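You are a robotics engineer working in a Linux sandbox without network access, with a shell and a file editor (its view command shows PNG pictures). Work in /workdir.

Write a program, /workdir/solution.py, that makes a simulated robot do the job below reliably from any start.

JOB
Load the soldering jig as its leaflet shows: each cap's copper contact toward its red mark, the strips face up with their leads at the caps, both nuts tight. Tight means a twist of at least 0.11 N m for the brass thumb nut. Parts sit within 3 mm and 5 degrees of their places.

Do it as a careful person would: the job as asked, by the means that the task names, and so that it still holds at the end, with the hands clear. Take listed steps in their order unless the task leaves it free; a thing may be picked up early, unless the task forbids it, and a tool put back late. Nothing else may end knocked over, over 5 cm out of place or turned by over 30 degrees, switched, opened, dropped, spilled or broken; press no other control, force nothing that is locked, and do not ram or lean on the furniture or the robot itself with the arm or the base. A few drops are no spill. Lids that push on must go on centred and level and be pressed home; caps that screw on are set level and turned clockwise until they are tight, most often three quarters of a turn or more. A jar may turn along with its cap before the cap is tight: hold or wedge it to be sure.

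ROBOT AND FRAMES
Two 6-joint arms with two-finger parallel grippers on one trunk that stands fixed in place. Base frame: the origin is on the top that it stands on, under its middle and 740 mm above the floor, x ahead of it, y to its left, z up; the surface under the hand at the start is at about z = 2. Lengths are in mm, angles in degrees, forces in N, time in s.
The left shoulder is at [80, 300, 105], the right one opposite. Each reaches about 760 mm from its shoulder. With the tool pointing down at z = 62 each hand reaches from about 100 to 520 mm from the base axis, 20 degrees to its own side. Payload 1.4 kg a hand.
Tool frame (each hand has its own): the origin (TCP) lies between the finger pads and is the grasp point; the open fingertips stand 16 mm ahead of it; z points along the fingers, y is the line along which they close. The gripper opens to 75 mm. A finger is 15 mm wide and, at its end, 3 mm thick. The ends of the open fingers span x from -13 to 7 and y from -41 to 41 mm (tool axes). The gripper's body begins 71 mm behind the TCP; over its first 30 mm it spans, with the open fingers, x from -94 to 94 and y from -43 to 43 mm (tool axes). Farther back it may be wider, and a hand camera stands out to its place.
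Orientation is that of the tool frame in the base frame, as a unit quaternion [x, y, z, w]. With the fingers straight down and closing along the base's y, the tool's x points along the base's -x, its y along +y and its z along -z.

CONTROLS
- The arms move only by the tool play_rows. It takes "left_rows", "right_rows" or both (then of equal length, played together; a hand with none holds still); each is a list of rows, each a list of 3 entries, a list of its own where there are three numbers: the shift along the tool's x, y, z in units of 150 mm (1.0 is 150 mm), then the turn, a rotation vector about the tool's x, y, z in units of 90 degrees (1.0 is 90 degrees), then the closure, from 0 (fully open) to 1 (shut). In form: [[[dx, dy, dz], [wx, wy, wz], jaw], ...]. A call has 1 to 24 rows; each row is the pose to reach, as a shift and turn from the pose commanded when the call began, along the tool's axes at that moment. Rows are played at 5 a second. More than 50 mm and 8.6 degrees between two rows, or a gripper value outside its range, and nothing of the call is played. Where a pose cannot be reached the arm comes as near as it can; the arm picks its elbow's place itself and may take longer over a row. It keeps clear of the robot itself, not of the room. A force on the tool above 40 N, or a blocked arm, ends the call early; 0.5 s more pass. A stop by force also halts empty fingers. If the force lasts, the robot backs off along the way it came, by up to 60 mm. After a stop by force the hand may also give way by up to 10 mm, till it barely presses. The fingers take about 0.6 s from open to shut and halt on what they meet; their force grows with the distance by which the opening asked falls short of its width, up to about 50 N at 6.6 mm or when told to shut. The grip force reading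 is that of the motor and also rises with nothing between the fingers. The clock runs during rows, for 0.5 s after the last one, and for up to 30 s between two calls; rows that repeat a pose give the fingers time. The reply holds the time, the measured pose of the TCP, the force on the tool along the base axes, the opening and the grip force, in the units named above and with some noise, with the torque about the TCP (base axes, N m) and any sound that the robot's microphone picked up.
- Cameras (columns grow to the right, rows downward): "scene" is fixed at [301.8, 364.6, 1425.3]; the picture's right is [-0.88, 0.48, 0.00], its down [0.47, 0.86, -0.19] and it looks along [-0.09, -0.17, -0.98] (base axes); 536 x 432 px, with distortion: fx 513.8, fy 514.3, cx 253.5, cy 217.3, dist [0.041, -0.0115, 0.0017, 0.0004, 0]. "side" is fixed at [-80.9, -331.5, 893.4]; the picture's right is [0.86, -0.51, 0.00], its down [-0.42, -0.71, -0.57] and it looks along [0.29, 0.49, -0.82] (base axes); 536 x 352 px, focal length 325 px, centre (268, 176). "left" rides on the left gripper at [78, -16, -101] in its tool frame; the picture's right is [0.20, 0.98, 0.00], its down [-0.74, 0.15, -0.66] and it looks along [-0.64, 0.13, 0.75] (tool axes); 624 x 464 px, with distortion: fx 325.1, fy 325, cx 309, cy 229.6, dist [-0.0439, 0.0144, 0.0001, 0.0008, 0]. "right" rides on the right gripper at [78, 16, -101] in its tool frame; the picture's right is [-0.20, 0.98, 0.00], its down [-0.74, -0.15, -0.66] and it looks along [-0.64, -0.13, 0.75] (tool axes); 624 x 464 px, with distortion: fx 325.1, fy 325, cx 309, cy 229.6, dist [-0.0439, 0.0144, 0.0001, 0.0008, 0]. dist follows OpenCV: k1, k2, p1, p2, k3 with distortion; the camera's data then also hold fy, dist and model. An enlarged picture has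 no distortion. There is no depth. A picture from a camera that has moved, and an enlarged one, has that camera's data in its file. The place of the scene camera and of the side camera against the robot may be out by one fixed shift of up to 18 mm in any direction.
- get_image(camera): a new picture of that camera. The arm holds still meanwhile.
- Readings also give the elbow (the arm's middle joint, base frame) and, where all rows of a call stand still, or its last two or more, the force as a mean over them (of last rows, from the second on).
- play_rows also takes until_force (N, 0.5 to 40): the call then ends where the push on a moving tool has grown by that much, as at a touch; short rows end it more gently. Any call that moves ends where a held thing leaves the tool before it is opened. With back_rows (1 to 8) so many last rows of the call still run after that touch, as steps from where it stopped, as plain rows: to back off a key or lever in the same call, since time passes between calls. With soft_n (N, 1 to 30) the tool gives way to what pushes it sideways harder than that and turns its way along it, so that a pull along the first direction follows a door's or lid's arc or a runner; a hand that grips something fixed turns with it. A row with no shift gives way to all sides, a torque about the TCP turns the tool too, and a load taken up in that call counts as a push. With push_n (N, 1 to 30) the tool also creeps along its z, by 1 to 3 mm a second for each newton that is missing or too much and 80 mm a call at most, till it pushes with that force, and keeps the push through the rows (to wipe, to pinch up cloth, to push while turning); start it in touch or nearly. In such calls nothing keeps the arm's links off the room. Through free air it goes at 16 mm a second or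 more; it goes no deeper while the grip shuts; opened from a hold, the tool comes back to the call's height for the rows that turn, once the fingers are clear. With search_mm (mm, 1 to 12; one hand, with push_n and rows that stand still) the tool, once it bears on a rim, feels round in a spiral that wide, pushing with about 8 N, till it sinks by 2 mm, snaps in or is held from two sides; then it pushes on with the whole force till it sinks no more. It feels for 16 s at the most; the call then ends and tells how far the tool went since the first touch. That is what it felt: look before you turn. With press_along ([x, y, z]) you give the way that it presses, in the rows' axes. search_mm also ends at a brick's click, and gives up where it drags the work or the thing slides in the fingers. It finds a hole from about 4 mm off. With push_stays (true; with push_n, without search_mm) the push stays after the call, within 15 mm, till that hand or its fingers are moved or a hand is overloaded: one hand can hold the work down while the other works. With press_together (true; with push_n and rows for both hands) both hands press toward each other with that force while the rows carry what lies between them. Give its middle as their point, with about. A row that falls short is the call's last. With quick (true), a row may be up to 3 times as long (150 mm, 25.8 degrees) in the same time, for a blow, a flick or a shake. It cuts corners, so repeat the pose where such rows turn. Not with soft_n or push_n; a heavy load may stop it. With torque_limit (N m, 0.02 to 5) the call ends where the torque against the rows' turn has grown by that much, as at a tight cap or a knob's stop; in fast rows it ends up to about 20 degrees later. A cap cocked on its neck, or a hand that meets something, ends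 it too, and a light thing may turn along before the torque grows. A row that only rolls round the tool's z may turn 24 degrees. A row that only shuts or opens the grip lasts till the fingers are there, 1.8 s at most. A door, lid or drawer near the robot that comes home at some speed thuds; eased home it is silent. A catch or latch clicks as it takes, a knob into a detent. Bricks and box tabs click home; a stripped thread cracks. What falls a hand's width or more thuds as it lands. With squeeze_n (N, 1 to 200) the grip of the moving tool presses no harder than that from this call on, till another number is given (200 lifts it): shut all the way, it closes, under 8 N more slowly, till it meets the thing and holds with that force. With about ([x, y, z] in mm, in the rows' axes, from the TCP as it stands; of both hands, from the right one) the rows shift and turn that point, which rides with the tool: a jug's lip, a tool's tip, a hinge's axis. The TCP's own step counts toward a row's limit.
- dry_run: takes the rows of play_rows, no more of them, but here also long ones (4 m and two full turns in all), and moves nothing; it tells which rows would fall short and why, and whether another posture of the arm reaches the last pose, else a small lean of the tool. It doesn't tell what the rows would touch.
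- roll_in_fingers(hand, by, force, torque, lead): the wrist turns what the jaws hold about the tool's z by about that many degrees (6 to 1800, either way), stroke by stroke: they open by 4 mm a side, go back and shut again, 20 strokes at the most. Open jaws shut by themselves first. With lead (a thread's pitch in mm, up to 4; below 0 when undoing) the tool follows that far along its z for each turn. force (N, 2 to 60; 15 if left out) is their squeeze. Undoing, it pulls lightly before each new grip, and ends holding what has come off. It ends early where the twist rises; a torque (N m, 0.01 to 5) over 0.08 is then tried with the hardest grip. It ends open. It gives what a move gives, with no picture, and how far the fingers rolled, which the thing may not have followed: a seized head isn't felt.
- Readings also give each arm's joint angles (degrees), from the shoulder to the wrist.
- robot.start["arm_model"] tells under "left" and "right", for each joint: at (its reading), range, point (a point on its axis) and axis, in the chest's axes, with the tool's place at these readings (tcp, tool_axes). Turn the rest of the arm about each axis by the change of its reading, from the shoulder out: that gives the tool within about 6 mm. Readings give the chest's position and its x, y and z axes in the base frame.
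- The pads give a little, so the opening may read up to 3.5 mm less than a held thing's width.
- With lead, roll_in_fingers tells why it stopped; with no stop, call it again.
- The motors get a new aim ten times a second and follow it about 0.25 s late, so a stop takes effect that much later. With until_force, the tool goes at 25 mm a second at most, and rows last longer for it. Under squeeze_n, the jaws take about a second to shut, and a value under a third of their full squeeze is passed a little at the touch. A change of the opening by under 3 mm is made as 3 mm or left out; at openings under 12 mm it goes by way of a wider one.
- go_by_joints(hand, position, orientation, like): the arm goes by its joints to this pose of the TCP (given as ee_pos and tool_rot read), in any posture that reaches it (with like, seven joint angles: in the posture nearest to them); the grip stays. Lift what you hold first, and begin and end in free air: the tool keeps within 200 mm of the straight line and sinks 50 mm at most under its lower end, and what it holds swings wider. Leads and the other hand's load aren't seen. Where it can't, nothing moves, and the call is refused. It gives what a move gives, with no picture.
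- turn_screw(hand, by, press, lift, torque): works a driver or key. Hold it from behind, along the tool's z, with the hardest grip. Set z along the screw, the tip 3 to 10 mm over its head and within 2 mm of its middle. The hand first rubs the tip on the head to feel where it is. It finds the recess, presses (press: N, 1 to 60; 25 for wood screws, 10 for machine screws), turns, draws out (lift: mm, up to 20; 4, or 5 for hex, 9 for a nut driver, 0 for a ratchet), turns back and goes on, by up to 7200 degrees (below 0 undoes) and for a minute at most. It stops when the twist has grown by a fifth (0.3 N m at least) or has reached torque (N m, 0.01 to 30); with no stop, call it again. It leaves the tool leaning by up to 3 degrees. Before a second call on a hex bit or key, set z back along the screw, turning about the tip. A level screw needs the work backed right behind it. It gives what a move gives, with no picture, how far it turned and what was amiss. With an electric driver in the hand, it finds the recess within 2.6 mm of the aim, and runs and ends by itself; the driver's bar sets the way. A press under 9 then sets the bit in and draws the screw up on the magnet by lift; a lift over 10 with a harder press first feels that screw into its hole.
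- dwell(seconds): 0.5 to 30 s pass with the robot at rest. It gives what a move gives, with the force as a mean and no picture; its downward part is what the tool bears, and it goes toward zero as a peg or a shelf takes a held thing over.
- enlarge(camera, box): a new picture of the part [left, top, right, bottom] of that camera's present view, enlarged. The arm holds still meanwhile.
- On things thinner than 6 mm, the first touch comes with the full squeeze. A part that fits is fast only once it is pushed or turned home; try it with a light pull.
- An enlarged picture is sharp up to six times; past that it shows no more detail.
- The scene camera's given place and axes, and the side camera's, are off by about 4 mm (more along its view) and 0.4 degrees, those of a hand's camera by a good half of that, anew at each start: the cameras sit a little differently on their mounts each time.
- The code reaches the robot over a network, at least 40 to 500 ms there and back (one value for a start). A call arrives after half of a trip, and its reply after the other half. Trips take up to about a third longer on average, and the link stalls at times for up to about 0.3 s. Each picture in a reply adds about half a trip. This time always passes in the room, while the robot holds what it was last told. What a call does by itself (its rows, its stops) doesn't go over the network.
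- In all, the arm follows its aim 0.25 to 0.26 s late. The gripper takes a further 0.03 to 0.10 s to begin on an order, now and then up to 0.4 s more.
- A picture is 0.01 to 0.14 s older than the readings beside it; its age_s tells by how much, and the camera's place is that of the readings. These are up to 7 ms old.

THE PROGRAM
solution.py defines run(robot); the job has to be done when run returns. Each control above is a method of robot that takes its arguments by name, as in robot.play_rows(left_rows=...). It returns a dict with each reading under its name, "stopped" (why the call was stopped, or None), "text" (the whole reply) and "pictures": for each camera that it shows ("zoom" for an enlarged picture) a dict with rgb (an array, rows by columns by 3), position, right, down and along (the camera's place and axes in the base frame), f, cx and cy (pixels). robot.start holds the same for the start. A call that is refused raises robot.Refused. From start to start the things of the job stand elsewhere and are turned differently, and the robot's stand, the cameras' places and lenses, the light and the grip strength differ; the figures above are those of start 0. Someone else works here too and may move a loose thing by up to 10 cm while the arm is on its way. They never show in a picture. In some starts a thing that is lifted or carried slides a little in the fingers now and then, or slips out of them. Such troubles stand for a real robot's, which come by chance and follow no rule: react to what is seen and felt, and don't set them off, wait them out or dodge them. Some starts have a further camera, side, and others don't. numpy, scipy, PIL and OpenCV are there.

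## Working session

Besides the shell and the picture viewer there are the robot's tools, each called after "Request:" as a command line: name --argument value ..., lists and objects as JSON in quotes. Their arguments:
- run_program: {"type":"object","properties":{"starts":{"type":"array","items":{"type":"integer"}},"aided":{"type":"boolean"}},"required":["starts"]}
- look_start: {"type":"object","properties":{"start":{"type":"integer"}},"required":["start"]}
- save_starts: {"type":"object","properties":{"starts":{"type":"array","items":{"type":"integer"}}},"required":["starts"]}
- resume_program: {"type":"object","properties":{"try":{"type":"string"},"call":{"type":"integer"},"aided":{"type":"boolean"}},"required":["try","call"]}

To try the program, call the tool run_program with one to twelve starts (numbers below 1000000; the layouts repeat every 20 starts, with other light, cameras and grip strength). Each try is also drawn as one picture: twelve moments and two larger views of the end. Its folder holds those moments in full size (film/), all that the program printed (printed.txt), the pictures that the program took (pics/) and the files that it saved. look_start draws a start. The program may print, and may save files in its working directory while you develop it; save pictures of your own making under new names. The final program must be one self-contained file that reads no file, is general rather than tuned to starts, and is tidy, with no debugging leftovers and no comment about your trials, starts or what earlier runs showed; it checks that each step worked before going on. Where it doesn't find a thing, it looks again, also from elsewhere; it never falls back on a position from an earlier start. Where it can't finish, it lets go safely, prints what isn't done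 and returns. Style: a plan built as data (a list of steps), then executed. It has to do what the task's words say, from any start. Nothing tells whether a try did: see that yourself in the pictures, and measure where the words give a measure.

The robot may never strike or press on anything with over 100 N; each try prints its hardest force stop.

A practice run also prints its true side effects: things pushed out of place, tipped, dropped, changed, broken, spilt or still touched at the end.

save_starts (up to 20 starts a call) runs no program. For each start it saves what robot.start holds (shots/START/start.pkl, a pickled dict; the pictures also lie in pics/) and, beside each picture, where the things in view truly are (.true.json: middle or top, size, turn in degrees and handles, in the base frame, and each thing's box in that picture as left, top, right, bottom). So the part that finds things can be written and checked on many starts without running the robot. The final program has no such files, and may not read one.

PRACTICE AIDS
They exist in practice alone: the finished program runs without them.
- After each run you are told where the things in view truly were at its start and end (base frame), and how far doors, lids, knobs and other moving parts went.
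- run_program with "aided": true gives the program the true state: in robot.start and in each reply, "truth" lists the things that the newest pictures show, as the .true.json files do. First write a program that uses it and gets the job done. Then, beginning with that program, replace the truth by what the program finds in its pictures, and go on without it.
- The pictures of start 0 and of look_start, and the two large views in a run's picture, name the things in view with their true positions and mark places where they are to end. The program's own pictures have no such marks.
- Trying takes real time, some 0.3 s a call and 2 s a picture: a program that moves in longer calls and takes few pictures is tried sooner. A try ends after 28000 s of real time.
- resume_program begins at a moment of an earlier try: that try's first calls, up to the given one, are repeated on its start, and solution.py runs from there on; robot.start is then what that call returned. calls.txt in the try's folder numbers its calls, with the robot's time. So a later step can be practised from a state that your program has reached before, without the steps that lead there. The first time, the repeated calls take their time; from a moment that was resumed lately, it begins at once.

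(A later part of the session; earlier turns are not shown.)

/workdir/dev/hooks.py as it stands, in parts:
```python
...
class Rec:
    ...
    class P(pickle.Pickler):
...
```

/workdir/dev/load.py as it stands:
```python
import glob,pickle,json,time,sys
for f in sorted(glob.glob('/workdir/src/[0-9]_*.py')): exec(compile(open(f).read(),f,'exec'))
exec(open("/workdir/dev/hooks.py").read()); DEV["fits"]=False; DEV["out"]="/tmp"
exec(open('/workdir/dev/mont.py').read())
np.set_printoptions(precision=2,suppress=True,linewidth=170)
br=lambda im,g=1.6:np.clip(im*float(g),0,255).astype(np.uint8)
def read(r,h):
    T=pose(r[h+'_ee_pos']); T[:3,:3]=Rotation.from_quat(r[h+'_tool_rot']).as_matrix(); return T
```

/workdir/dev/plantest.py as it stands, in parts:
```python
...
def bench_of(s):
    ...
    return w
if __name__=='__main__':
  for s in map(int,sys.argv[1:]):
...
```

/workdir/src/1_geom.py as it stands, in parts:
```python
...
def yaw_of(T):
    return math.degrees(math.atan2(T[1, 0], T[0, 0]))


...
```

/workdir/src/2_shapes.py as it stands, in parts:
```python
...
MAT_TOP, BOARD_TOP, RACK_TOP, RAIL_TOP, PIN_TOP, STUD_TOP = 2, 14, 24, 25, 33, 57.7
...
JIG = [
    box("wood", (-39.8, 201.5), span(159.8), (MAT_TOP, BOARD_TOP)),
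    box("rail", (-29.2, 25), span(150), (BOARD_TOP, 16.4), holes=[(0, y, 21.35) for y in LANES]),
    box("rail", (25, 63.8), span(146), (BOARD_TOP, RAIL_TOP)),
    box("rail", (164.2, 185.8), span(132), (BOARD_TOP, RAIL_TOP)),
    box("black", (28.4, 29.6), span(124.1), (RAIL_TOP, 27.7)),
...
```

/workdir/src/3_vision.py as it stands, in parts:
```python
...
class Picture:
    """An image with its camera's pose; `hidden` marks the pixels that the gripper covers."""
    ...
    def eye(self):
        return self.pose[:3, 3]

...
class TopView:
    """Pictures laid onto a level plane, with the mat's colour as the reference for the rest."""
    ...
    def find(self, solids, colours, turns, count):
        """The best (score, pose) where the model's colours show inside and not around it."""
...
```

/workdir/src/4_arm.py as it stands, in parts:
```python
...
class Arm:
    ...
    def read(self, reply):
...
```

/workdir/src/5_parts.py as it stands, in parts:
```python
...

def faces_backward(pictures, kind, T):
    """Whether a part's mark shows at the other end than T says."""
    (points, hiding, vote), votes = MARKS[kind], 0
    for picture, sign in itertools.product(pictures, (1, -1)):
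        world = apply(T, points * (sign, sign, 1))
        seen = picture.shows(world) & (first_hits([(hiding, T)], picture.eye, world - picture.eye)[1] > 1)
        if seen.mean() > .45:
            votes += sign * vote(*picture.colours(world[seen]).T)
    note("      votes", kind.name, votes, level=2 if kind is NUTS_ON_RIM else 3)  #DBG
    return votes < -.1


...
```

View /tmp/a.png

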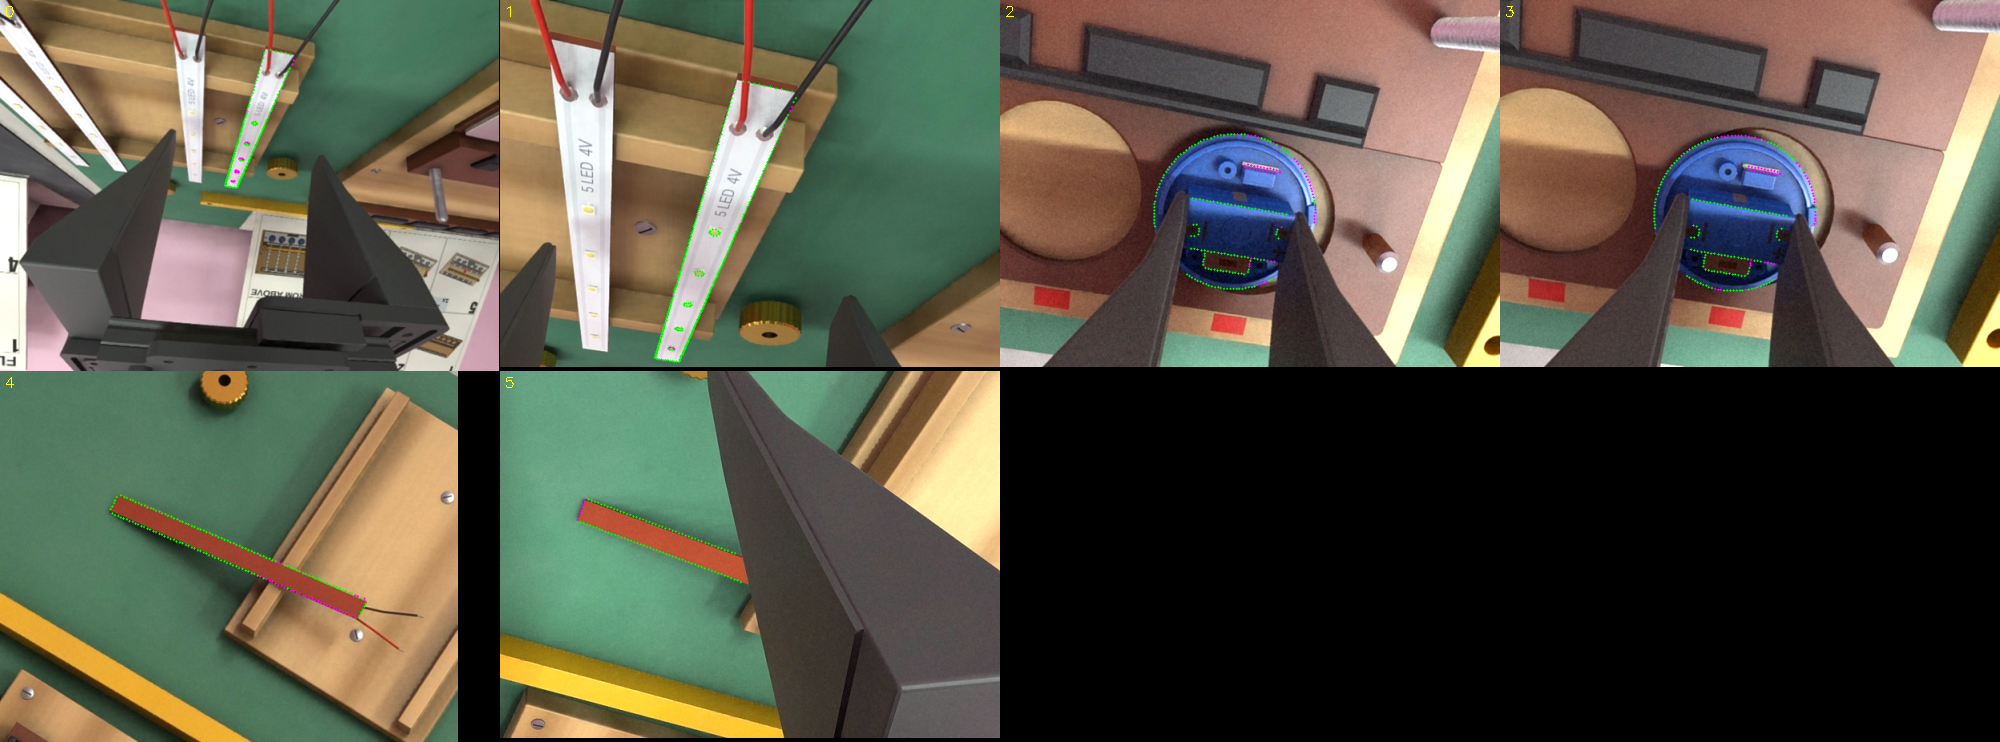

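```bash
cd /workdir && grep -h "fingertips" runs/04[3-9]*/notes.txt runs/05*/notes.txt | awk '{print $NF}' | sort -n | sed -n '1,5p;$p' ; grep -h "\] jig \[" runs/04[3-9]*/notes.txt runs/05*/notes.txt | awk '{print $NF}' | sort -n | head -3; ls shots | tr '\n' ' '; cat > /tmp/w/j1.py <<'EOF'
exec(open('dev/plantest.py').read().split("if __name__")[0])
for s in range(20):
    w=bench_of(s); P=w.robot.start['pictures']
    o=[]
    for names in (['side'],['left','right']):
        if names[0] not in P: o.append('-'); continue
        view=TopView([Picture(P[n]) for n in names], np.eye(4), ((50, 750), (-500, 700)), BOARD_TOP, 4)
        o.append([(round(sc,2),(T-w.bench.jig)[:2,3].round().astype(int).tolist(),round(yaw_of(T))) for sc,T in view.find(JIG, ("wood", "rail"), range(-45, 46, 3), 1)])
    print(s,o,flush=True)
EOF
OPENBLAS_NUM_THREADS=1 python3 /tmp/w/j1.py | sed 's/np.float64//g'
```

```text
0.55
0.77
0.83
0.86
0.89
1.0
0.7
0.71
0.71
0 1 10 11 12 13 14 15 16 17 18 19 2 3 4 5 6 7 8 9 0 [[((0.38), [8, 12], 0)], [((0.07), [400, -432], -6)]]
1 [[((0.21), [10, -6], 0)], [((0.11), [214, 678], -42)]]
2 [[((0.13), [46, -42], -6)], [((0.14), [34, -2], 6)]]
3 [[((0.31), [2, 32], 0)], [((0.06), [46, 196], -45)]]
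4 [[((0.34), [0, 4], 0)], [((0.07), [400, 392], 45)]]
5 [[((0.34), [18, -2], 0)], [((0.14), [226, 682], -45)]]
6 [[((0.38), [6, 22], 0)], [((0.14), [34, 54], 0)]]
7 [[((0.3), [18, -2], 0)], [((0.12), [226, 630], -30)]]
8 [[((0.15), [52, -28], 0)], [((0.06), [388, -496], 3)]]
9 [[((0.32), [10, 12], 0)], [((0.07), [334, 136], 0)]]
10 [[((0.19), [10, -2], 0)], [((0.08), [46, 146], 0)]]
11 [[((0.21), [14, -6], 0)], [((0.12), [218, 666], -36)]]
12 [[((0.3), [6, 30], 0)], [((0.1), [202, 594], -45)]]
13 [[((0.38), [-4, 12], 0)], [((0.06), [276, 548], -45)]]
14 [[((0.32), [10, -12], 0)], [((0.09), [202, 620], -45)]]
15 [[((0.32), [-6, 4], 0)], [((0.12), [30, 96], 0)]]
16 [[((0.27), [6, 2], 0)], [((0.11), [202, 598], -45)]]
17 [[((0.4), [-10, -2], 0)], [((0.09), [38, 118], 9)]]
18 [[((0.34), [2, 2], 0)], [((0.11), [234, 670], -39)]]
19 [[((0.3), [18, 12], 0)], [((0.1), [202, 620], -45)]]
```

```bash
cd /workdir && wc -l src/*.py && cat build.py && cat src/8_run.py
```

```text
    89 src/1_geom.py
   131 src/2_shapes.py
   352 src/3_vision.py
   324 src/4_arm.py
   512 src/5_parts.py
   283 src/6_plan.py
   419 src/7_skills.py
   172 src/8_run.py
  2282 total
"""build.py [experiment.py] [state_NNN.pkl] -> dev build;  build.py final -> tidy build"""
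import glob,sys,re,base64,zlib
src=''.join(open(f).read() for f in sorted(glob.glob('/workdir/src/[0-9]_*.py')))
if sys.argv[1:]==['final']:
    src=''.join(l for l in src.splitlines(True) if not l.rstrip().endswith('#DBG')).rstrip()+'\n'
else:
    src+='\n'+open('/workdir/dev/hooks.py').read()+'\n'+''.join(open(f).read() for f in sys.argv[1:] if f.endswith('.py'))
    for f in sys.argv[1:]:
        if f.endswith('.pkl'):
            src+='\nSTATE.append((%d, %r))\n'%(int(re.findall(r'\d+',f)[-1]),base64.b64encode(zlib.compress(open(f,'rb').read())))
compile(src,'solution.py','exec'); open('/workdir/solution.py','w').write(src); print(len(src.splitlines()),'lines')
# ------------------------------------------------------------------------------- steps

TRIES = 40      # carries at the most in one step


def get_ready(worker):
    """Find the jig, the leaflet and the parts, and calibrate both arms."""
    for arm in worker.arms:
        worker.swing_out(arm, ASIDE)
        arm.find_fingertips()
        worker.park(arm)
    worker.bench.find_jig()
    worker.bench.find_leaflet()
    worker.take_stock()
    for arm in worker.arms[::-1]:
        worker.calibrate(arm)


def carry(worker, move):
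    """Make a move; whether it went as planned."""
    kind = move.part.kind
    note("move", kind.name, move.seat, move.arm.side, move.cost, apply(inv(worker.bench.jig), move.origin[:3, 3]), tilt_of(move.origin), "to", apply(inv(worker.bench.jig), move.goal[:3, 3]), move.grip.width, move.grip.hand[2, :2])  #DBG
    try:
        worker.fetch(move)
        if move.seat is not None:
            worker.seat(move)
        elif tilt_of(move.goal) < 45:
            worker.set_down(move, move.goal)
        elif kind.catches:
            worker.hand_over(move)
            worker.set_down(move, move.goal)
        else:
            worker.set_down(move, move.goal)
            move.part.kind, move.part.pose = kind.becomes, move.goal @ inv(kind.roll)
        return True
    except (Trouble, worker.robot.Refused) as trouble:
        print(f"Trying again: {trouble}")
        note("TROUBLE", kind.name, trouble, level=0)  #DBG
        worker.back_out(move)
        return False


def load(worker, *kinds):
    """Fill every seat of these kinds, each of which lies on those before it."""
    bench, failures, planned, stuck = worker.bench, [], False, 0
    for _ in range(TRIES):
        if not planned:
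            worker.take_stock(kinds)
        kind = next((kind for kind in kinds if bench.free_seats(kind)), None)
        if kind is None:
            return
        covering = bench.on_jig(kinds[kinds.index(kind) + 1:])[-1:]
        if not covering and not bench.loose(kind):
            worker.search(kind)
        odd = covering or [part for part in bench.loose(kind) if part.kind.becomes]
        bench.berth = 0 if stuck else BERTH
        move = best_move(bench, worker.arms, odd[0].kind if odd else kind, failures, covering)
        stuck = 0 if move else stuck + 1
        if stuck > 3:
            raise Trouble(f"no {kind.name} can be brought to its place")
        done = move and carry(worker, move)
        bench.berth = BERTH
        if move and not done:
            failures.append(move)
        planned = done and not odd and bench.loose(kind)
        checkpoint(worker, kind.name)  #DBG
    raise Trouble("too many tries failed")


def straighten_caps(worker):
    """Turn back any cap that the leads of its strip have dragged round."""
    for cap in worker.bench.seated(CAPS):
        for tries_left in (3, 2, 1, 0):
            worker.park_all()
            yaw = yaw_of(inv(cap.pose) @ worker.bench.sight_seated(cap)[1].pose)
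            if abs(yaw) < CAP_PLAY:
                break
            if not tries_left:
                raise Trouble("a cap stays turned")
            note("TROUBLE cap turned", yaw, level=0)  #DBG
            try:
                worker.turn_back(cap, yaw)
            except (Trouble, worker.robot.Refused) as trouble:
                print(f"Trying again: {trouble}")
                worker.withdraw()


def run_near(worker, arm, nut, yaws):
    """Turn the nut to just above the bar, which would tip if one end were pressed alone."""
    for _ in range(int(3500 / np.ptp(yaws))):
        remaining = (nut.pose[2, 3] - BAR_TOP - .4) * 360 / THREAD_LEAD
        if remaining < 15:
            return
        worker.stroke(arm, nut, yaws[yaws[0] - yaws < remaining], 20, SNUG)
    raise Trouble("a nut does not turn freely")


def run_down(worker, arm, nut, yaws):
    """Turn the nut until it bears on the bar."""
    for _ in range(int(3500 / np.ptp(yaws))):
        if worker.stroke(arm, nut, yaws, 20, SNUG) < np.inf and nut.pose[2, 3] < BAR_TOP + 1.5:
            return
    raise Trouble("a nut does not come down on the bar")


def tighten(worker, arm, nut, yaws):
    """Turn slowly with the hardest grip, until the nut withstands the twist at once or thrice in a row."""
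    withstood = 0
    for attempt in range(16):
        turned = worker.stroke(arm, nut, yaws[0] - .8 * np.arange(22), 200, TIGHT)
        withstood = withstood + 1 if turned < np.inf else 0
        if turned < 4 or withstood == 3:
            return
        if attempt % 4 == 3 and not withstood:
            run_down(worker, arm, nut, yaws)
    raise Trouble("a nut does not get tight")


def screw(worker, seat, *stages):
    """Take hold of a nut on its stud and go through the stages, anew if the hand is disturbed."""
    nut = next(part for part in worker.bench.seated(NUTS) if part.seat == seat)
    for tries_left in (2, 1, 0):
        try:
            arm, yaws = best_stroke(worker.bench, worker.arms, nut)
            worker.reach_into_jig(arm, screw_pose(nut, yaws[0]), SCREW_OPENING)
            for stage in stages:
                stage(worker, arm, nut, yaws)
            return arm.lift(22)
        except (Trouble, worker.robot.Refused) as trouble:
            note("TROUBLE nut", trouble, level=0)  #DBG
            if not tries_left:
                raise
            print(f"Trying again: {trouble}")
            worker.withdraw()


def check_all(worker):
    worker.park_all()
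    worker.bench.inspect(KINDS)
    for kind in KINDS:
        if worker.bench.free_seats(kind):
            raise Trouble(f"a {kind.name} is not seen in its place")


PLAN = [
    ("find the parts and calibrate", get_ready),
    ("set the caps in their pockets", load, CAPS),
    ("lay the keeper plate on its pins", load, CAPS, PLATES),
    ("lay the strips in their slots", load, STRIPS),
    ("see that the caps still face their marks", straighten_caps),
    ("lay the pressure bar on its studs", load, STRIPS, BARS),
    ("put the nuts on the studs", load, STRIPS, BARS, NUTS),
    ("run the left nut down close to the bar", screw, 0, run_near),
    ("run the right nut down onto the bar", screw, 1, run_down),
    ("run the left nut down and tighten it", screw, 0, run_down, tighten),
    ("tighten the right nut", screw, 1, tighten),
    ("try the left nut again", screw, 0, tighten),
    ("draw the hands back and check the loaded jig", check_all),
]


def run(robot):
    worker = Worker(robot)
    for done, (name, step, *arguments) in enumerate(PLAN):
        try:
            step(worker, *arguments)
        except (Trouble, robot.Refused) as trouble:
            print(f"Stopped: {trouble}. Not done:", "; ".join(entry[0] for entry in PLAN[done:]))
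            with contextlib.suppress(Trouble, robot.Refused):
                worker.withdraw()
            return
        print("Done:", name)
```

```bash
cd /workdir && cat src/5_parts.py
```

```text
# ------------------------------------------------------------------------------- parts

@dataclass(eq=False)
class Grip:
    hand: np.ndarray        # in the part's frame
    width: float
    opening: float
    cost: float
    seats: bool = True      # whether the part can be seated when held like this
    grounded: bool = False  # whether the fingertips must touch what the part lies on

    def holds(self, arm):
        return abs(arm.width + 1 - self.width) < 3


def grips(tip, yaws, width, opening, pitches=(0, -15, 15, -30, 30), leans=(0,), cost=0, steepest=30):
    """Grips at one spot of a part; those that lean or pitch too steeply only move it aside."""
    found = []
    for lean, pitch, yaw in itertools.product(leans, pitches, yaws):
        rise = np.abs(np.sin(np.radians((pitch, lean)))) @ (4, .4 * opening)
        awkward = abs(pitch) / 10 + max(pitch - 10, 0) / 8 + abs(lean) / 3
        found.append(Grip(hand_pose(tip + rise * UP, yaw, pitch, lean), width, opening, cost + awkward,
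                          not lean and abs(pitch) <= steepest))
    return found


@dataclass(eq=False)
class Kind:
    name: str
    solids: list
    colour: str             # what it mostly shows from above, and how clearly at the least
    clear: float
    turns: range            # the yaws that differ in outline
    alike: tuple            # the yaws that make no difference at all
    seats: list             # in the jig's frame, in the order of loading
    entry: float            # how far above its seat it begins to engage
    grips: list
    squeeze: float
    spots: list             # where it may be put down for a new grip
    play: tuple             # how far from their places its corners may be seen, along x and y
    tip: float = 0          # how far it is tipped to enter a recess; 0 if it goes onto pins
    match: float = .55      # the share of its edges that must be found, and the least number
    edges: int = 25
    roll: np.ndarray = None     # if it lies the wrong way up: how it is put down, and what it then is
    becomes: "Kind" = None
    catches: list = ()          # or the grips with which the other hand takes it over

    @property
    def family(self):
        return self.becomes.family if self.becomes else self

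    @property
    def height(self):
        return max(s.z[1] for s in self.solids if s.sharp)

    @property
    def reach(self):
        return footprint(self.solids).max() / 2

    def corners(self, margin=0):
        x, y = footprint(self.solids) / 2 + margin
        return grid(span(x), span(y), (0, self.height))

    def lies_level(self, T):
        return np.ptp(apply(T, self.corners()[::2])[:, 2]) < 2.5

    def underside(self):
        """Points all over what the part shows from below, drawn in so that its sides may touch things."""
        half, middle = footprint(self.solids) / 2, (*self.solids[0].centre, 0)
        points = grid(*(np.linspace(*span(size - .5), int(size)) for size in half), [0])
        heights = levels([(self.solids, np.eye(4))], points + middle, -1)
        points = points * (*1 - 2.5 / half, 0) + middle
        points[:, 2] = heights - heights.min()
        return points[heights < self.height]

    def overlap(self, A, B):
        """Whether two such parts would lie on one another."""
        width = footprint(self.solids).min()
        end = np.r_[footprint(self.solids) - width, 0] / 2
        a, b = (apply(T, np.linspace(-end, end, 30))[:, :2] for T in (A, B))
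        return norm(a[:, None] - b, axis=2).min() < width + 3


CAP_PLAY = 3.5      # degrees that a cap may seem turned in its pocket
CAP_TURNING_GRIPS = grips((0, 0, 9), (0, 180), 26, 36)
BOARD_SPOTS = [(112, y, BOARD_TOP) for y in (-130, -78, -26, 26, 78, 130)]
MAT_SPOTS = [(x, y, MAT_TOP) for x in (20, 100, 180) for y in (-195, 195)]
ANY_YAW = tuple(range(0, 360, 18))
STEEP = (0, -15, 15, -30, 30, 45)
ANY_TILT = dict(pitches=STEEP, leans=(0, -9, 9))

CAPS = Kind(
    "cap", CAP, "blue", clear=.1, turns=range(1), alike=(0,),
    seats=[flat(0, y, BOARD_TOP) for y in LANES[::-1]], entry=2.4, play=(1.6, 1.6), tip=8, squeeze=30,
    grips=(grips((0, 0, 6.2), (90, -90), 12.6, 24, steepest=15, **ANY_TILT)
           + grips((0, 0, 6.2), (0, 180), 26, 37, cost=.5, steepest=15, **ANY_TILT)),
    spots=[flat(*spot, yaw) for spot in BOARD_SPOTS[2:] for yaw in range(0, 360, 45)])
PLATES = Kind(
    "keeper plate", PLATE, "steel", clear=.2, turns=range(0, 360, 4), alike=(0,),
    seats=[flat(z=17.5)], entry=PIN_TOP - 17.5, play=(2.3, 2.3), squeeze=45, match=.62,
    grips=(grips((-29.2, 0, 6), (0, 180), 59.2, 73, steepest=15)
           + grips((-29.2, 0, 6), (90, -90), 10, 24, cost=2, steepest=-1, **ANY_TILT)),
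    spots=[flat(119, 0, BOARD_TOP), *(flat(x, 215, MAT_TOP, yaw) for x in (105, 45) for yaw in (90, -90))])
STRIPS = Kind(
    "strip", STRIP, "white", clear=.25, turns=range(0, 180, 3), alike=(0,), match=.65,
    seats=[flat(105, y, RAIL_TOP) for y in LANES], entry=2, play=(1.7, 1.3), tip=14, squeeze=22,
    grips=([grip for x, cost in ((-18, 0), (8, 1), (-32, 1))
            for grip in grips((x, 0, -3.5), (0, 180), 10.4, 21, (0, -15, 15, 30), cost=cost)]
           + [Grip(hand_pose((x, 0, 1), yaw), 10.4, opening, 26 - opening, seats=False, grounded=True)
              for x in (-18, 8, -40, 30) for yaw in (0, 180) for opening in (19, 15)]),
    spots=[flat(105, y, 27) for y in (-78, -26)])
BARS = Kind(
    "pressure bar", BAR, "yellow", clear=.15, turns=range(0, 180, 2), alike=(0, 180),
    seats=[flat(STUD_X, 0, 26.6)], entry=STUD_TOP - 26.6, play=(2.5, 2.5), squeeze=45, match=.45,
    grips=([grip for z, opening, cost in ((4, 24, 0), (6, 19, 1.5), (8, 17.5, 3))
            for grip in grips((0, 0, z), (90,), 14, opening, cost=cost)]
           + [grip for y in (-70, 70, -100, 100)
              for grip in grips((0, y, 3), (90,), 14, 24, leans=(0, -9, 9), cost=abs(y) / 18, steepest=-1)]),
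    spots=[flat(105, -195, MAT_TOP, 90), flat(-80, -60, MAT_TOP), flat(112, 0, 27.3)])
NUTS = Kind(
    "nut", NUT, "brass", clear=.2, turns=range(1), alike=ANY_YAW,
    seats=[flat(STUD_X, y, THREAD_TOP) for y in (STUD_Y, -STUD_Y)], entry=STUD_TOP - THREAD_TOP,
    play=(2, 2), squeeze=25, match=.33, edges=14,
    grips=(grips((0, 0, 3), (0,), 25.4, 38, steepest=0, **ANY_TILT)
           + grips((0, 0, 6), (0,), 25.4, 36, (-15, 30, 45), cost=1.5, steepest=0)
           + grips((0, 0, 6), (0,), 25.4, 31, cost=5, steepest=-1)),
    spots=[flat(*spot) for spot in BOARD_SPOTS + MAT_SPOTS])
KINDS = (CAPS, PLATES, STRIPS, BARS, NUTS)


def rolling_grips(tip):
    return grips(tip, (180,), 25.4, 38, (-36,), steepest=45) + grips(tip, (0,), 25.4, 38, (42,), steepest=45)


def rolled(before, after, angle=80):
    """Part of a quarter turn about a point that lies at these heights; the part falls the rest."""
    return pose(after * UP, (0, angle, 0)) @ flat(z=-before)


# A nut that has fallen may lie on its rim or upside down. One or two rolls set it right.
OPEN_SPOTS = MAT_SPOTS + [(170, -300, MAT_TOP), *itertools.product((20, 100, 180), (290, 360), [MAT_TOP])]
NUTS_ON_RIM = replace(
    NUTS, name="nut on its rim", solids=NUT_ON_RIM, match=.45, turns=range(0, 180, 10),
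    alike=(0,), squeeze=45, roll=rolled(12.7, 9.5), becomes=NUTS,
    grips=(rolling_grips((3, 0, 5.5))
           + grips((0, 0, 5), (0, 180), 25.4, 38, steepest=-1, **ANY_TILT)
           + grips((0, 0, 5), (90, -90), 12, 30, cost=2, steepest=-1, **ANY_TILT)),
    spots=[flat(*spot, yaw) for spot in OPEN_SPOTS for yaw in range(0, 360, 30)])
UPTURNED_NUTS = replace(
    NUTS, name="upturned nut", solids=UPTURNED_NUT, squeeze=45, roll=rolled(4.5, 13.3), becomes=NUTS_ON_RIM,
    grips=(rolling_grips((3, 0, 2)) + grips((0, 0, 2), (0,), 25.4, 38, steepest=-1, **ANY_TILT)
           + grips((0, 0, 2), (0,), 25.4, 31, cost=5, steepest=-1)),
    spots=[flat(*spot) for spot in OPEN_SPOTS])

# A bar on its side is rolled as far as the hand can lean without touching the mat.
BARS_ON_SIDE = replace(
    BARS, name="pressure bar on its side", solids=BAR[:1], roll=rolled(7, 9.9, 50), becomes=BARS,
    grips=grips((0, 0, 9), (90, -90), 14, 21, (0,)) + [replace(grip, seats=False) for grip in BARS.grips],
    spots=BARS.spots + [flat(x, y, MAT_TOP, yaw) for x in (40, 120) for y, yaw in ((260, 90), (320, 0))])

# An upturned cap, plate or strip is passed to the other hand, which takes it from the opposite side.
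UPTURNED_CAPS = replace(
    CAPS, name="upturned cap", solids=UPTURNED_CAP, alike=ANY_YAW, becomes=CAPS,
    grips=grips((0, 0, 5), (0,), 41.8, 56), catches=grips((0, 0, -4), (90, -90), 41.8, 68, (0,)),
    spots=[flat(*spot, yaw) for spot in BOARD_SPOTS for yaw in range(0, 360, 45)])
UPTURNED_PLATES = replace(
    PLATES, name="upturned keeper plate", solids=UPTURNED_PLATE, becomes=PLATES,
    grips=[grip for y in span(26) for grip in grips((0, y, 16), (0, 180), 19, 48, STEEP, steepest=45)],
    catches=grips((-29.2, 0, 9), (90, -90), 10, 40))
UPTURNED_STRIPS = replace(
    STRIPS, name="upturned strip", solids=UPTURNED_STRIP, colour="backing", becomes=STRIPS,
    turns=range(90, 270, 3),        # having rolled over, it still has its leads toward the caps
    grips=[replace(grip, seats=True) for grip in STRIPS.grips if grip.hand[0, 3] < 0],
    catches=grips((-18, 0, -6), (0, 180), 10.4, 30, (0,)))
OTHER_LOOK = {NUTS: NUTS_ON_RIM, STRIPS: UPTURNED_STRIPS}
OVERTURNED = {kind.family: kind for kind in (UPTURNED_CAPS, UPTURNED_PLATES, BARS_ON_SIDE, UPTURNED_NUTS)}


@dataclass(eq=False)
class Part:
    kind: Kind
    pose: np.ndarray
    seat: int = None        # which seat it is in, if any


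# What tells a part's ends apart (copper contact, solder pads, collar): the points where it
# shows, the solids that may hide it, and a vote from the colours seen there.
MARKS = {
    CAPS: (grid((-13.5, -10.5), (-4.5, -1.5, 1.5, 4.5), [4.25]), CAP[2:3],
           lambda red, green, blue: np.mean(red > blue - .1) - .4),
    STRIPS: (grid(np.arange(-73, -62, .7), np.arange(-3.5, 3.6, .7), [2]), [],
             lambda red, green, blue: min(np.ptp(np.percentile(green, (5, 80))), .4) - .2),
    NUTS_ON_RIM: (grid((6, 7, 8), (-2, 0, 2), [18.3]), NUT_ON_RIM,
                  lambda red, green, blue: np.mean(red > green + .05) - .4)}


def faces_backward(pictures, kind, T):
    """Whether a part's mark shows at the other end than T says."""
    (points, hiding, vote), votes = MARKS[kind], 0
    for picture, sign in itertools.product(pictures, (1, -1)):
        world = apply(T, points * (sign, sign, 1))
        seen = picture.shows(world) & (first_hits([(hiding, T)], picture.eye, world - picture.eye)[1] > 1)
        if seen.mean() > .45:
            votes += sign * vote(*picture.colours(world[seen]).T)
    note("      votes", kind.name, votes, level=2 if kind is NUTS_ON_RIM else 3)  #DBG
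    return votes < -.1


def overturned(picture, kind, T):
    """Whether a part shows a wrong face: a nut its collar, a bar no holes, a cap or plate its plain back."""
    def contrast(points, cut):
        points = points + kind.solids[kind.family is NUTS].z[1] * UP
        return np.ptp(np.percentile(picture.colours(apply(T, points)).mean(1), (cut, 100 - cut)))

    if kind.family is BARS:
        return not shifts_of_holes(picture, T)
    if kind.family is NUTS:
        note("      collar", contrast(rings(4.6, 5.3, 6, 6.7), 5), contrast(rings(8.5, 9.5), 5), level=2)  #DBG
        return contrast(rings(4.6, 5.3, 6, 6.7), 5) > 2 * contrast(rings(8.5, 9.5), 5) + .1
    if kind.family is CAPS:
        note("      plain", contrast(rings(8, 11, 14, 17), 10), level=2)  #DBG
        return contrast(rings(8, 11, 14, 17), 10) < .4
    if kind.family is PLATES: note("      plain", contrast(grid([kind.solids[1].centre[0]], range(-60, 61, 3), [0]), 15), level=2)  #DBG
    handle_line = grid([kind.solids[1].centre[0]], range(-60, 61, 3), [0])
    return kind.family is PLATES and contrast(handle_line, 15) < .5


def shows_brass(picture, kind, T, others):
    """Whether a nut at T has its colour wherever it is neither hidden nor before the yellow bar."""
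    solids, T = (WHEEL, T @ WHEEL_ON_RIM) if kind is NUTS_ON_RIM else (kind.solids, T)
    points = apply(T, np.mean(solids[0].z) * UP) + rings(*range(5, 14)) @ picture.pose[:3, :3].T
    names = np.array([s.colour for body, _ in others for s in body] + ["ground"])
    behind, far = first_hits(others, picture.eye, points - picture.eye)
    near = first_hits([(solids, T)], picture.eye, points - picture.eye)[1]
    _, green, blue = picture.colours(points)[(near < far) & (names[behind] != "yellow")].T
    note("      brass", len(green), np.mean(green > blue + .5) if len(green) else 0, level=2)  #DBG
    return len(green) > 30 and np.mean(green > blue + .5) > .7


def shifts_of_holes(picture, T):
    """How far along a bar at T its holes show as gaps in the yellow; the arm may hide either one."""
    shifts, found = grid(np.arange(-4, 4.1, .4), np.arange(-20, 20.1, .25), [0]), []
    yellow = picture.rgb[..., 0].astype(np.float32) - picture.rgb[..., 2]
    for hole in BAR[1:]:
        points = apply(T, shifts[:, None] + (*hole.centre, hole.z[0]) + rings(2.9, 4.3))
        inner, outer = np.split(picture.sample(yellow, picture.project(points)), 2, axis=1)
        scores = (outer - inner).mean(1) - outer.std(1)
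        if scores.max() > 12:
            found.append(shifts[scores.argmax(), 1])
    note("    holes", found)  #DBG
    return found


def measure(pictures, part, spread, others, search=0, turns=(0,), pivot=None):
    """Fit a part, turning it end for end where its marks say so."""
    kind = part.kind
    if kind is NUTS_ON_RIM:
        fit = locate(pictures, WHEEL, part.pose @ WHEEL_ON_RIM, spread, others, search, turns, part.pose)
        return replace(fit, pose=fit.pose @ inv(WHEEL_ON_RIM))
    solids = HELD_NUT if kind is NUTS and pivot is not None else kind.solids
    fit = locate(pictures, solids, part.pose, spread, others, search, turns, pivot)
    if kind in (CAPS, STRIPS) and pivot is None and faces_backward(pictures, kind, fit.pose):
        fit = locate(pictures, kind.solids, fit.pose @ flat(yaw=180), spread, others)
    return fit


BERTH = 3       # kept from seated parts, unless that leaves no way to go on
LEVEL_SPREAD = (10, 10, 1.5, .5, .5, 10)    # of a loose part about the pose expected
LEANING_SPREAD = (10, 10, 3, 5, 5, 10)
TILTS = ((0, 0, 0), (14, 0, 0), (-14, 0, 0), (0, 14, 0), (0, -14, 0))


class Bench:
    """What is known of the work place. The jig, as first seen, fixes the world frame."""
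    AREA = ((-190, 480), (-520, 520))       # where parts may lie, in the jig's frame

    def __init__(self, robot):
        self.robot, self.parts = robot, []
        self.jig = self.rack = self.leaflet = self.overview = self.earlier_tiles = None
        self.camera_error, self.berth = np.eye(4), BERTH

    def bodies(self, *without):
        rack = [] if self.rack is None else [(RACK, self.rack)]
        return [(JIG, self.jig), *rack, *((p.kind.solids, p.pose) for p in self.parts if p not in without)]

    def room(self, *without):
        """All that the arms must keep clear of, with a wider berth for parts in their seats."""
        seated = [p for p in self.parts if p.seat is not None and p not in without]
        return Room([*self.bodies(*without, *seated), (LEAFLET, self.leaflet), (NEIGHBOURS, self.jig),
                     (ROBOT, np.eye(4)),
                     *(([s.padded(self.berth) for s in p.kind.solids], p.pose) for p in seated)])

    def landmarks(self):
        """The jig's model with the strips that lie in its slots, and the other bodies."""
        strips = self.seated(STRIPS)
        solids = [s.shifted(STRIPS.seats[p.seat][:3, 3]) for p in strips for s in STRIP]
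        return JIG + solids, self.bodies(*strips)[1:]

    def loose(self, kind):
        return [p for p in self.parts if kind in (p.kind, p.kind.family) and p.seat is None]

    def seated(self, kind):
        return [p for p in self.parts if p.kind is kind and p.seat is not None]

    def on_jig(self, kinds):
        """The parts of these kinds that lie above the jig's board, in the order of loading."""
        above = [p for p in self.parts if p.pose[2, 3] > BOARD_TOP + 1]
        return [p for kind in kinds for p in above if p.kind.family is kind]

    def free_seats(self, kind):
        return sorted(set(range(len(kind.seats))) - {p.seat for p in self.seated(kind)})

    def heights(self, points, without=None):
        return np.maximum(MAT_TOP, levels(self.bodies(without), points))

    def is_free(self, kind, T, without=None):
        """Whether nothing stands higher than a resting spot where the part would cover it."""
        x, y = footprint(kind.solids) / 2 + 4
        points = grid(*(np.linspace(-half, half, int(half / 2) + 2) for half in (x, y)), [0])
        if kind.solids[0].radius:
            points = points[norm(points, axis=1) <= x]
        return self.heights(apply(T, points), without).max() < T[2, 3] + .5

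    def settled(self, kind, T):
        """The pose into which a part tips when it is laid level on what is under its place in T."""
        middle, half = kind.underside.mean(0), (footprint(kind.solids) / 2 + 20).astype(int)
        frame = flat(*apply(T, middle)[:2], 0, yaw_of(T))
        ground = self.heights(apply(frame, grid(*(range(-n, n) for n in half), [0]))).reshape(2 * half)
        tilt, steps = np.zeros(3), grid(range(-3, 4), range(-3, 4), [0]) * (*50 / half[::-1], 0)
        for scale in (*[1] * 11, .3, .1):
            tilts = tilt + scale * steps
            points = (kind.underside - middle) @ Rotation.from_rotvec(-tilts, degrees=True).as_matrix()
            x, y = (points[..., :2] + half + .5).astype(int).transpose(2, 0, 1)
            heights = (ground[x, y] - points[..., 2]).max(1)
            tilt, height = tilts[heights.argmin()], heights.min()
        return frame @ pose(height * UP, tilt) @ pose(-middle)

    def scene(self, points=None):
        """A picture from the scene camera, enlarged around the points if there are any."""
        if points is None:
            picture = self.overview = Picture(self.robot.get_image(camera="scene")["pictures"]["scene"])
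        else:
            box = self.overview.box_around(points)
            picture = Picture(self.robot.enlarge(camera="scene", box=box)["pictures"]["zoom"])
        picture.pose = self.camera_error @ picture.pose
        return picture

    def find_jig(self):
        spread = (20, 20, 20, .4, .4, 4)
        view = TopView([self.scene()], np.eye(4), ((50, 750), (-500, 700)), BOARD_TOP, 4)
        for _, guess in view.find(JIG, ("wood", "rail"), range(-45, 46, 3), 2):
            fit = locate([self.overview], JIG, guess, spread, search=10)
            close = self.scene(apply(fit.pose, [(x, y, 0) for x in (-50, 210) for y in span(170)]))
            fit = locate([close], JIG, fit.pose, spread)
            if fit.good():
                self.jig = flat(*fit.pose[:2, 3], 0, yaw_of(fit.pose))
                self.camera_error = self.jig @ inv(fit.pose)
                self.overview.pose = self.camera_error @ self.overview.pose
                note("jig", fit.pose[:3, 3], turn_of(fit.pose), fit.share)  #DBG
                return
        raise Trouble("the jig was not found")

    def find_leaflet(self):
        """The stand whose white front has the clearest lower and side borders."""
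        def face(up, y):
            return up * LEAFLET_RIDGE / LEAFLET_HEIGHT, y, MAT_TOP + up

        half, picture = LEAFLET_WIDTH / 2, self.overview
        borders = [(face(up, s * (half - 5)), face(up, s * (half + 6)))
                   for up in range(20, 220, 14) for s in (1, -1)]
        borders += [(face(6, y), (-6, y, MAT_TOP)) for y in range(-195, 200, 26)]
        places = grid(range(200, 400, 3), range(-200, 200, 4), [0])
        paper, best = colour_evidence(picture.log - picture.cast, "paper"), -np.inf
        for yaw in range(-10, 11, 2):
            points = apply(self.jig, places[:, None] + apply(flat(yaw=yaw), np.reshape(borders, (-1, 3))))
            seen = picture.sample(paper, picture.project(points))
            score = (seen[:, ::2] - seen[:, 1::2]).mean(1)
            if score.max() > best:
                best, self.leaflet = score.max(), self.jig @ flat(*places[score.argmax()], yaw)
        note("leaflet", (inv(self.jig) @ self.leaflet)[:2, 3], yaw_of(self.leaflet), float(best))  #DBG

    def survey(self, kinds):
        """Find the loose parts of these kinds afresh, large ones first since small ones may lie on them.

        What is then still missing is looked for where the bench has changed.
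        """
        (x0, x1), (y0, y1) = self.AREA
        xs, ys = np.linspace(x0, x1, 3), np.linspace(y0, y1, 5)
        tiles = [self.scene(apply(self.jig, [(x, y, 10) for x in xs[i:i + 2] for y in ys[j:j + 2]]))
                 for i in range(2) for j in range(4)]
        nuts = self.loose(NUTS)     # hard to make out, so each is first looked for as it last lay
        self.parts = [p for p in self.parts if p.seat is not None or p.kind.family not in kinds]
        for nut in nuts:
            self.parts += self.confirmed(nut.kind, levelled(nut.pose), self.scene)
        for bar, tile in itertools.product(self.seated(BARS), tiles):       # its yellow passes for brass
            tile.cover(placed(bar.pose, part_cloud(BARS)))
        for kind in filter(self.missing, sorted(kinds, key=lambda kind: -kind.reach)):
            self.spot(kind, tiles, self.scene)
        for tile, before in zip(tiles, self.earlier_tiles or tiles):
            tile.cover_unchanged(before)
        for kind in filter(self.missing, kinds):
            self.spot(kind, tiles, self.scene)
        if not self.earlier_tiles or not any(map(self.missing, kinds)):
            self.earlier_tiles = tiles

    def sight_seated(self, part):
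        """A picture from above of a part that was put into its seat, and its fit there."""
        kind, others, spread = part.kind, self.bodies(part), (3, 3, .3, .3, .3, 4)
        picture = self.scene(apply(part.pose, kind.corners(60)))
        jig = locate([picture], JIG, self.jig, (.5, .5, .01, .01, .01, .1), self.bodies()[1:])
        picture.pose = self.jig @ inv(jig.pose) @ picture.pose
        fit = measure([picture], part, spread, others)
        if not fit.good(.6):
            turns = range(-40, 41, 8) if kind is CAPS else (-4, 0, 4)
            fit = max(fit, measure([picture], part, spread, others, 5, turns), key=Fit.score)
        note("  inspected", kind.name, part.seat, (inv(part.pose) @ fit.pose)[:3, 3], yaw_of(inv(part.pose) @ fit.pose), fit.share)  #DBG
        return picture, fit

    def recognised(self, picture, kind, fit, share, without=None):
        """Whether a fit is good enough; a nut's knurled outline is poor, so its colour counts too."""
        return fit.good(share, kind.edges) and (
            kind.family is not NUTS or shows_brass(picture, kind, fit.pose, self.bodies(without)))

    def in_seat(self, part):
        kind, (picture, fit) = part.kind, self.sight_seated(part)
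        off, points = inv(part.pose) @ fit.pose, kind.corners() * (not kind.solids[0].radius)
        return (self.recognised(picture, kind, fit, min(.45, kind.match), part)
                and (abs(apply(off, points) - points)[:, :2] < kind.play).all()
                and (kind is not CAPS or abs(yaw_of(off)) < CAP_PLAY))

    def inspect(self, kinds):
        """Forget the parts of these kinds that were seated but are not seen in their seats."""
        self.parts = [p for p in self.parts if p.seat is None or p.kind not in kinds or self.in_seat(p)]

    def known(self, kind, T):
        """Whether a part is known to lie at T; a strip's outline also fits when slid along itself."""
        def same(off):
            if kind.family is STRIPS:
                return (abs(off[:2, 3]) < (130, 6)).all() and abs(off[1, 0]) < .1
            return norm(off[:2, 3]) < 12

        return any(p.kind.family is kind.family and same(inv(p.pose) @ T) for p in self.parts)

    def missing(self, kind):
        return len(kind.seats) - sum(p.kind.family is kind.family for p in self.parts)

    def lowered(self, kind, T):
        """The pose T, moved up or down until the part just touches what is under it."""
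        T = levelled(T) if kind.lies_level(T) else T
        points = apply(T, kind.underside)
        return raised(T, (self.heights(points) - points[:, 2]).max())

    def resting(self, picture, kind, T, search):
        """Fit a loose part near T, trying the ways in which it could rest there."""
        def tried(start, search=5):
            level = kind.lies_level(start)
            fit = measure([picture], Part(kind, start), LEVEL_SPREAD if level else LEANING_SPREAD,
                          self.bodies(), search, turns)
            note("        tried", kind.name, (inv(self.jig) @ start)[:3, 3], tilt_of(start), "->", (inv(self.jig) @ fit.pose)[:3, 3], tilt_of(fit.pose), fit.share, fit.matched, level=3)  #DBG
            return replace(fit, pose=levelled(fit.pose)) if level else fit

        def merit(fit):
            return fit.share + .08 * kind.lies_level(fit.pose)

        turns = range(0, 360, 15) if kind is CAPS else (-12, 0, 12) if kind is NUTS_ON_RIM else (0,)
        if kind is STRIPS and self.rack is None:
            return tried(flat(*T[:2, 3], RACK_TOP, yaw_of(T)), search)
        first = tried(self.settled(kind, T), search)
        best = tried(self.settled(kind, first.pose))
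        if abs(best.pose - first.pose)[2, 3] < 1.5:
            best = max(best, first, key=merit)
        for _ in range(3 if kind.family in (CAPS, PLATES) else 0):
            if merit(best) < .95:
                starts = [levelled(best.pose), *(best.pose @ pose(turn=turn) for turn in TILTS)]
                best = max((tried(self.lowered(kind, start)) for start in starts), key=merit)
                best = tried(self.lowered(kind, best.pose))
        return best if tilt_of(best.pose) < 45 else Fit(T)

    def confirmed(self, kind, T, closer):
        """The further loose part that a closer look shows near T, as a list of one or none."""
        search = 25 if kind is BARS else 14
        picture = closer(apply(self.settled(kind, T), kind.corners(search + 6)))
        for way_up in [kind, OVERTURNED[kind]] if kind in OVERTURNED else [kind]:
            fit = self.resting(picture, way_up, T @ flat(yaw=180 * (way_up is not kind)), search)
            note("  spotted", way_up.name, fit.share, fit.matched, (inv(self.jig) @ fit.pose)[:3, 3], yaw_of(fit.pose), tilt_of(fit.pose), dev_truth(kind.family, fit.pose))  #DBG
            if self.recognised(picture, way_up, fit, way_up.match) and (
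                    kind.becomes or overturned(picture, way_up, fit.pose) == (way_up is not kind)):
                backward = kind is NUTS_ON_RIM and faces_backward([picture], kind, fit.pose)
                part = Part(way_up, fit.pose @ flat(yaw=180 * backward))
                return [] if self.known(kind, part.pose) else [part]
        return []

    def spot(self, kind, pictures, closer):
        """Add the parts of a kind that show in the pictures and are not yet known."""
        level, eye = RACK_TOP if kind.family is STRIPS else MAT_TOP, pictures[0].eye
        top = next(s.z[1] for s in kind.solids if s.colour == kind.colour)
        view = TopView(pictures, self.jig, self.AREA, level + top, 3 if kind.reach > 100 else 2)
        for score, T in view.find(kind.solids, (kind.colour,), kind.turns, len(kind.seats) + 7):
            drawn = first_hits([(LEAFLET_CORE, self.leaflet)], eye, (T[:3, 3] - eye)[None])[1] < 1
            if self.known(kind, T) or drawn or score < kind.clear or not self.missing(kind):
                continue
            seats = [Part(kind.family, self.jig @ kind.seats[i], i) for i in self.free_seats(kind.family)]
            part = next((p for p in seats if norm((p.pose - T)[:2, 3]) < 25 and self.in_seat(p)), None)
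            self.parts += [part] if part else self.confirmed(kind, T, closer)
        if kind in OTHER_LOOK and self.missing(kind):
            self.spot(OTHER_LOOK[kind], pictures, closer)
        if self.rack is None and self.loose(STRIPS):
            middle = np.median([p.pose[:2, 3] for p in self.loose(STRIPS)], 0)
            self.rack = flat(*middle, 0, np.median([yaw_of(p.pose) for p in self.loose(STRIPS)]))
```

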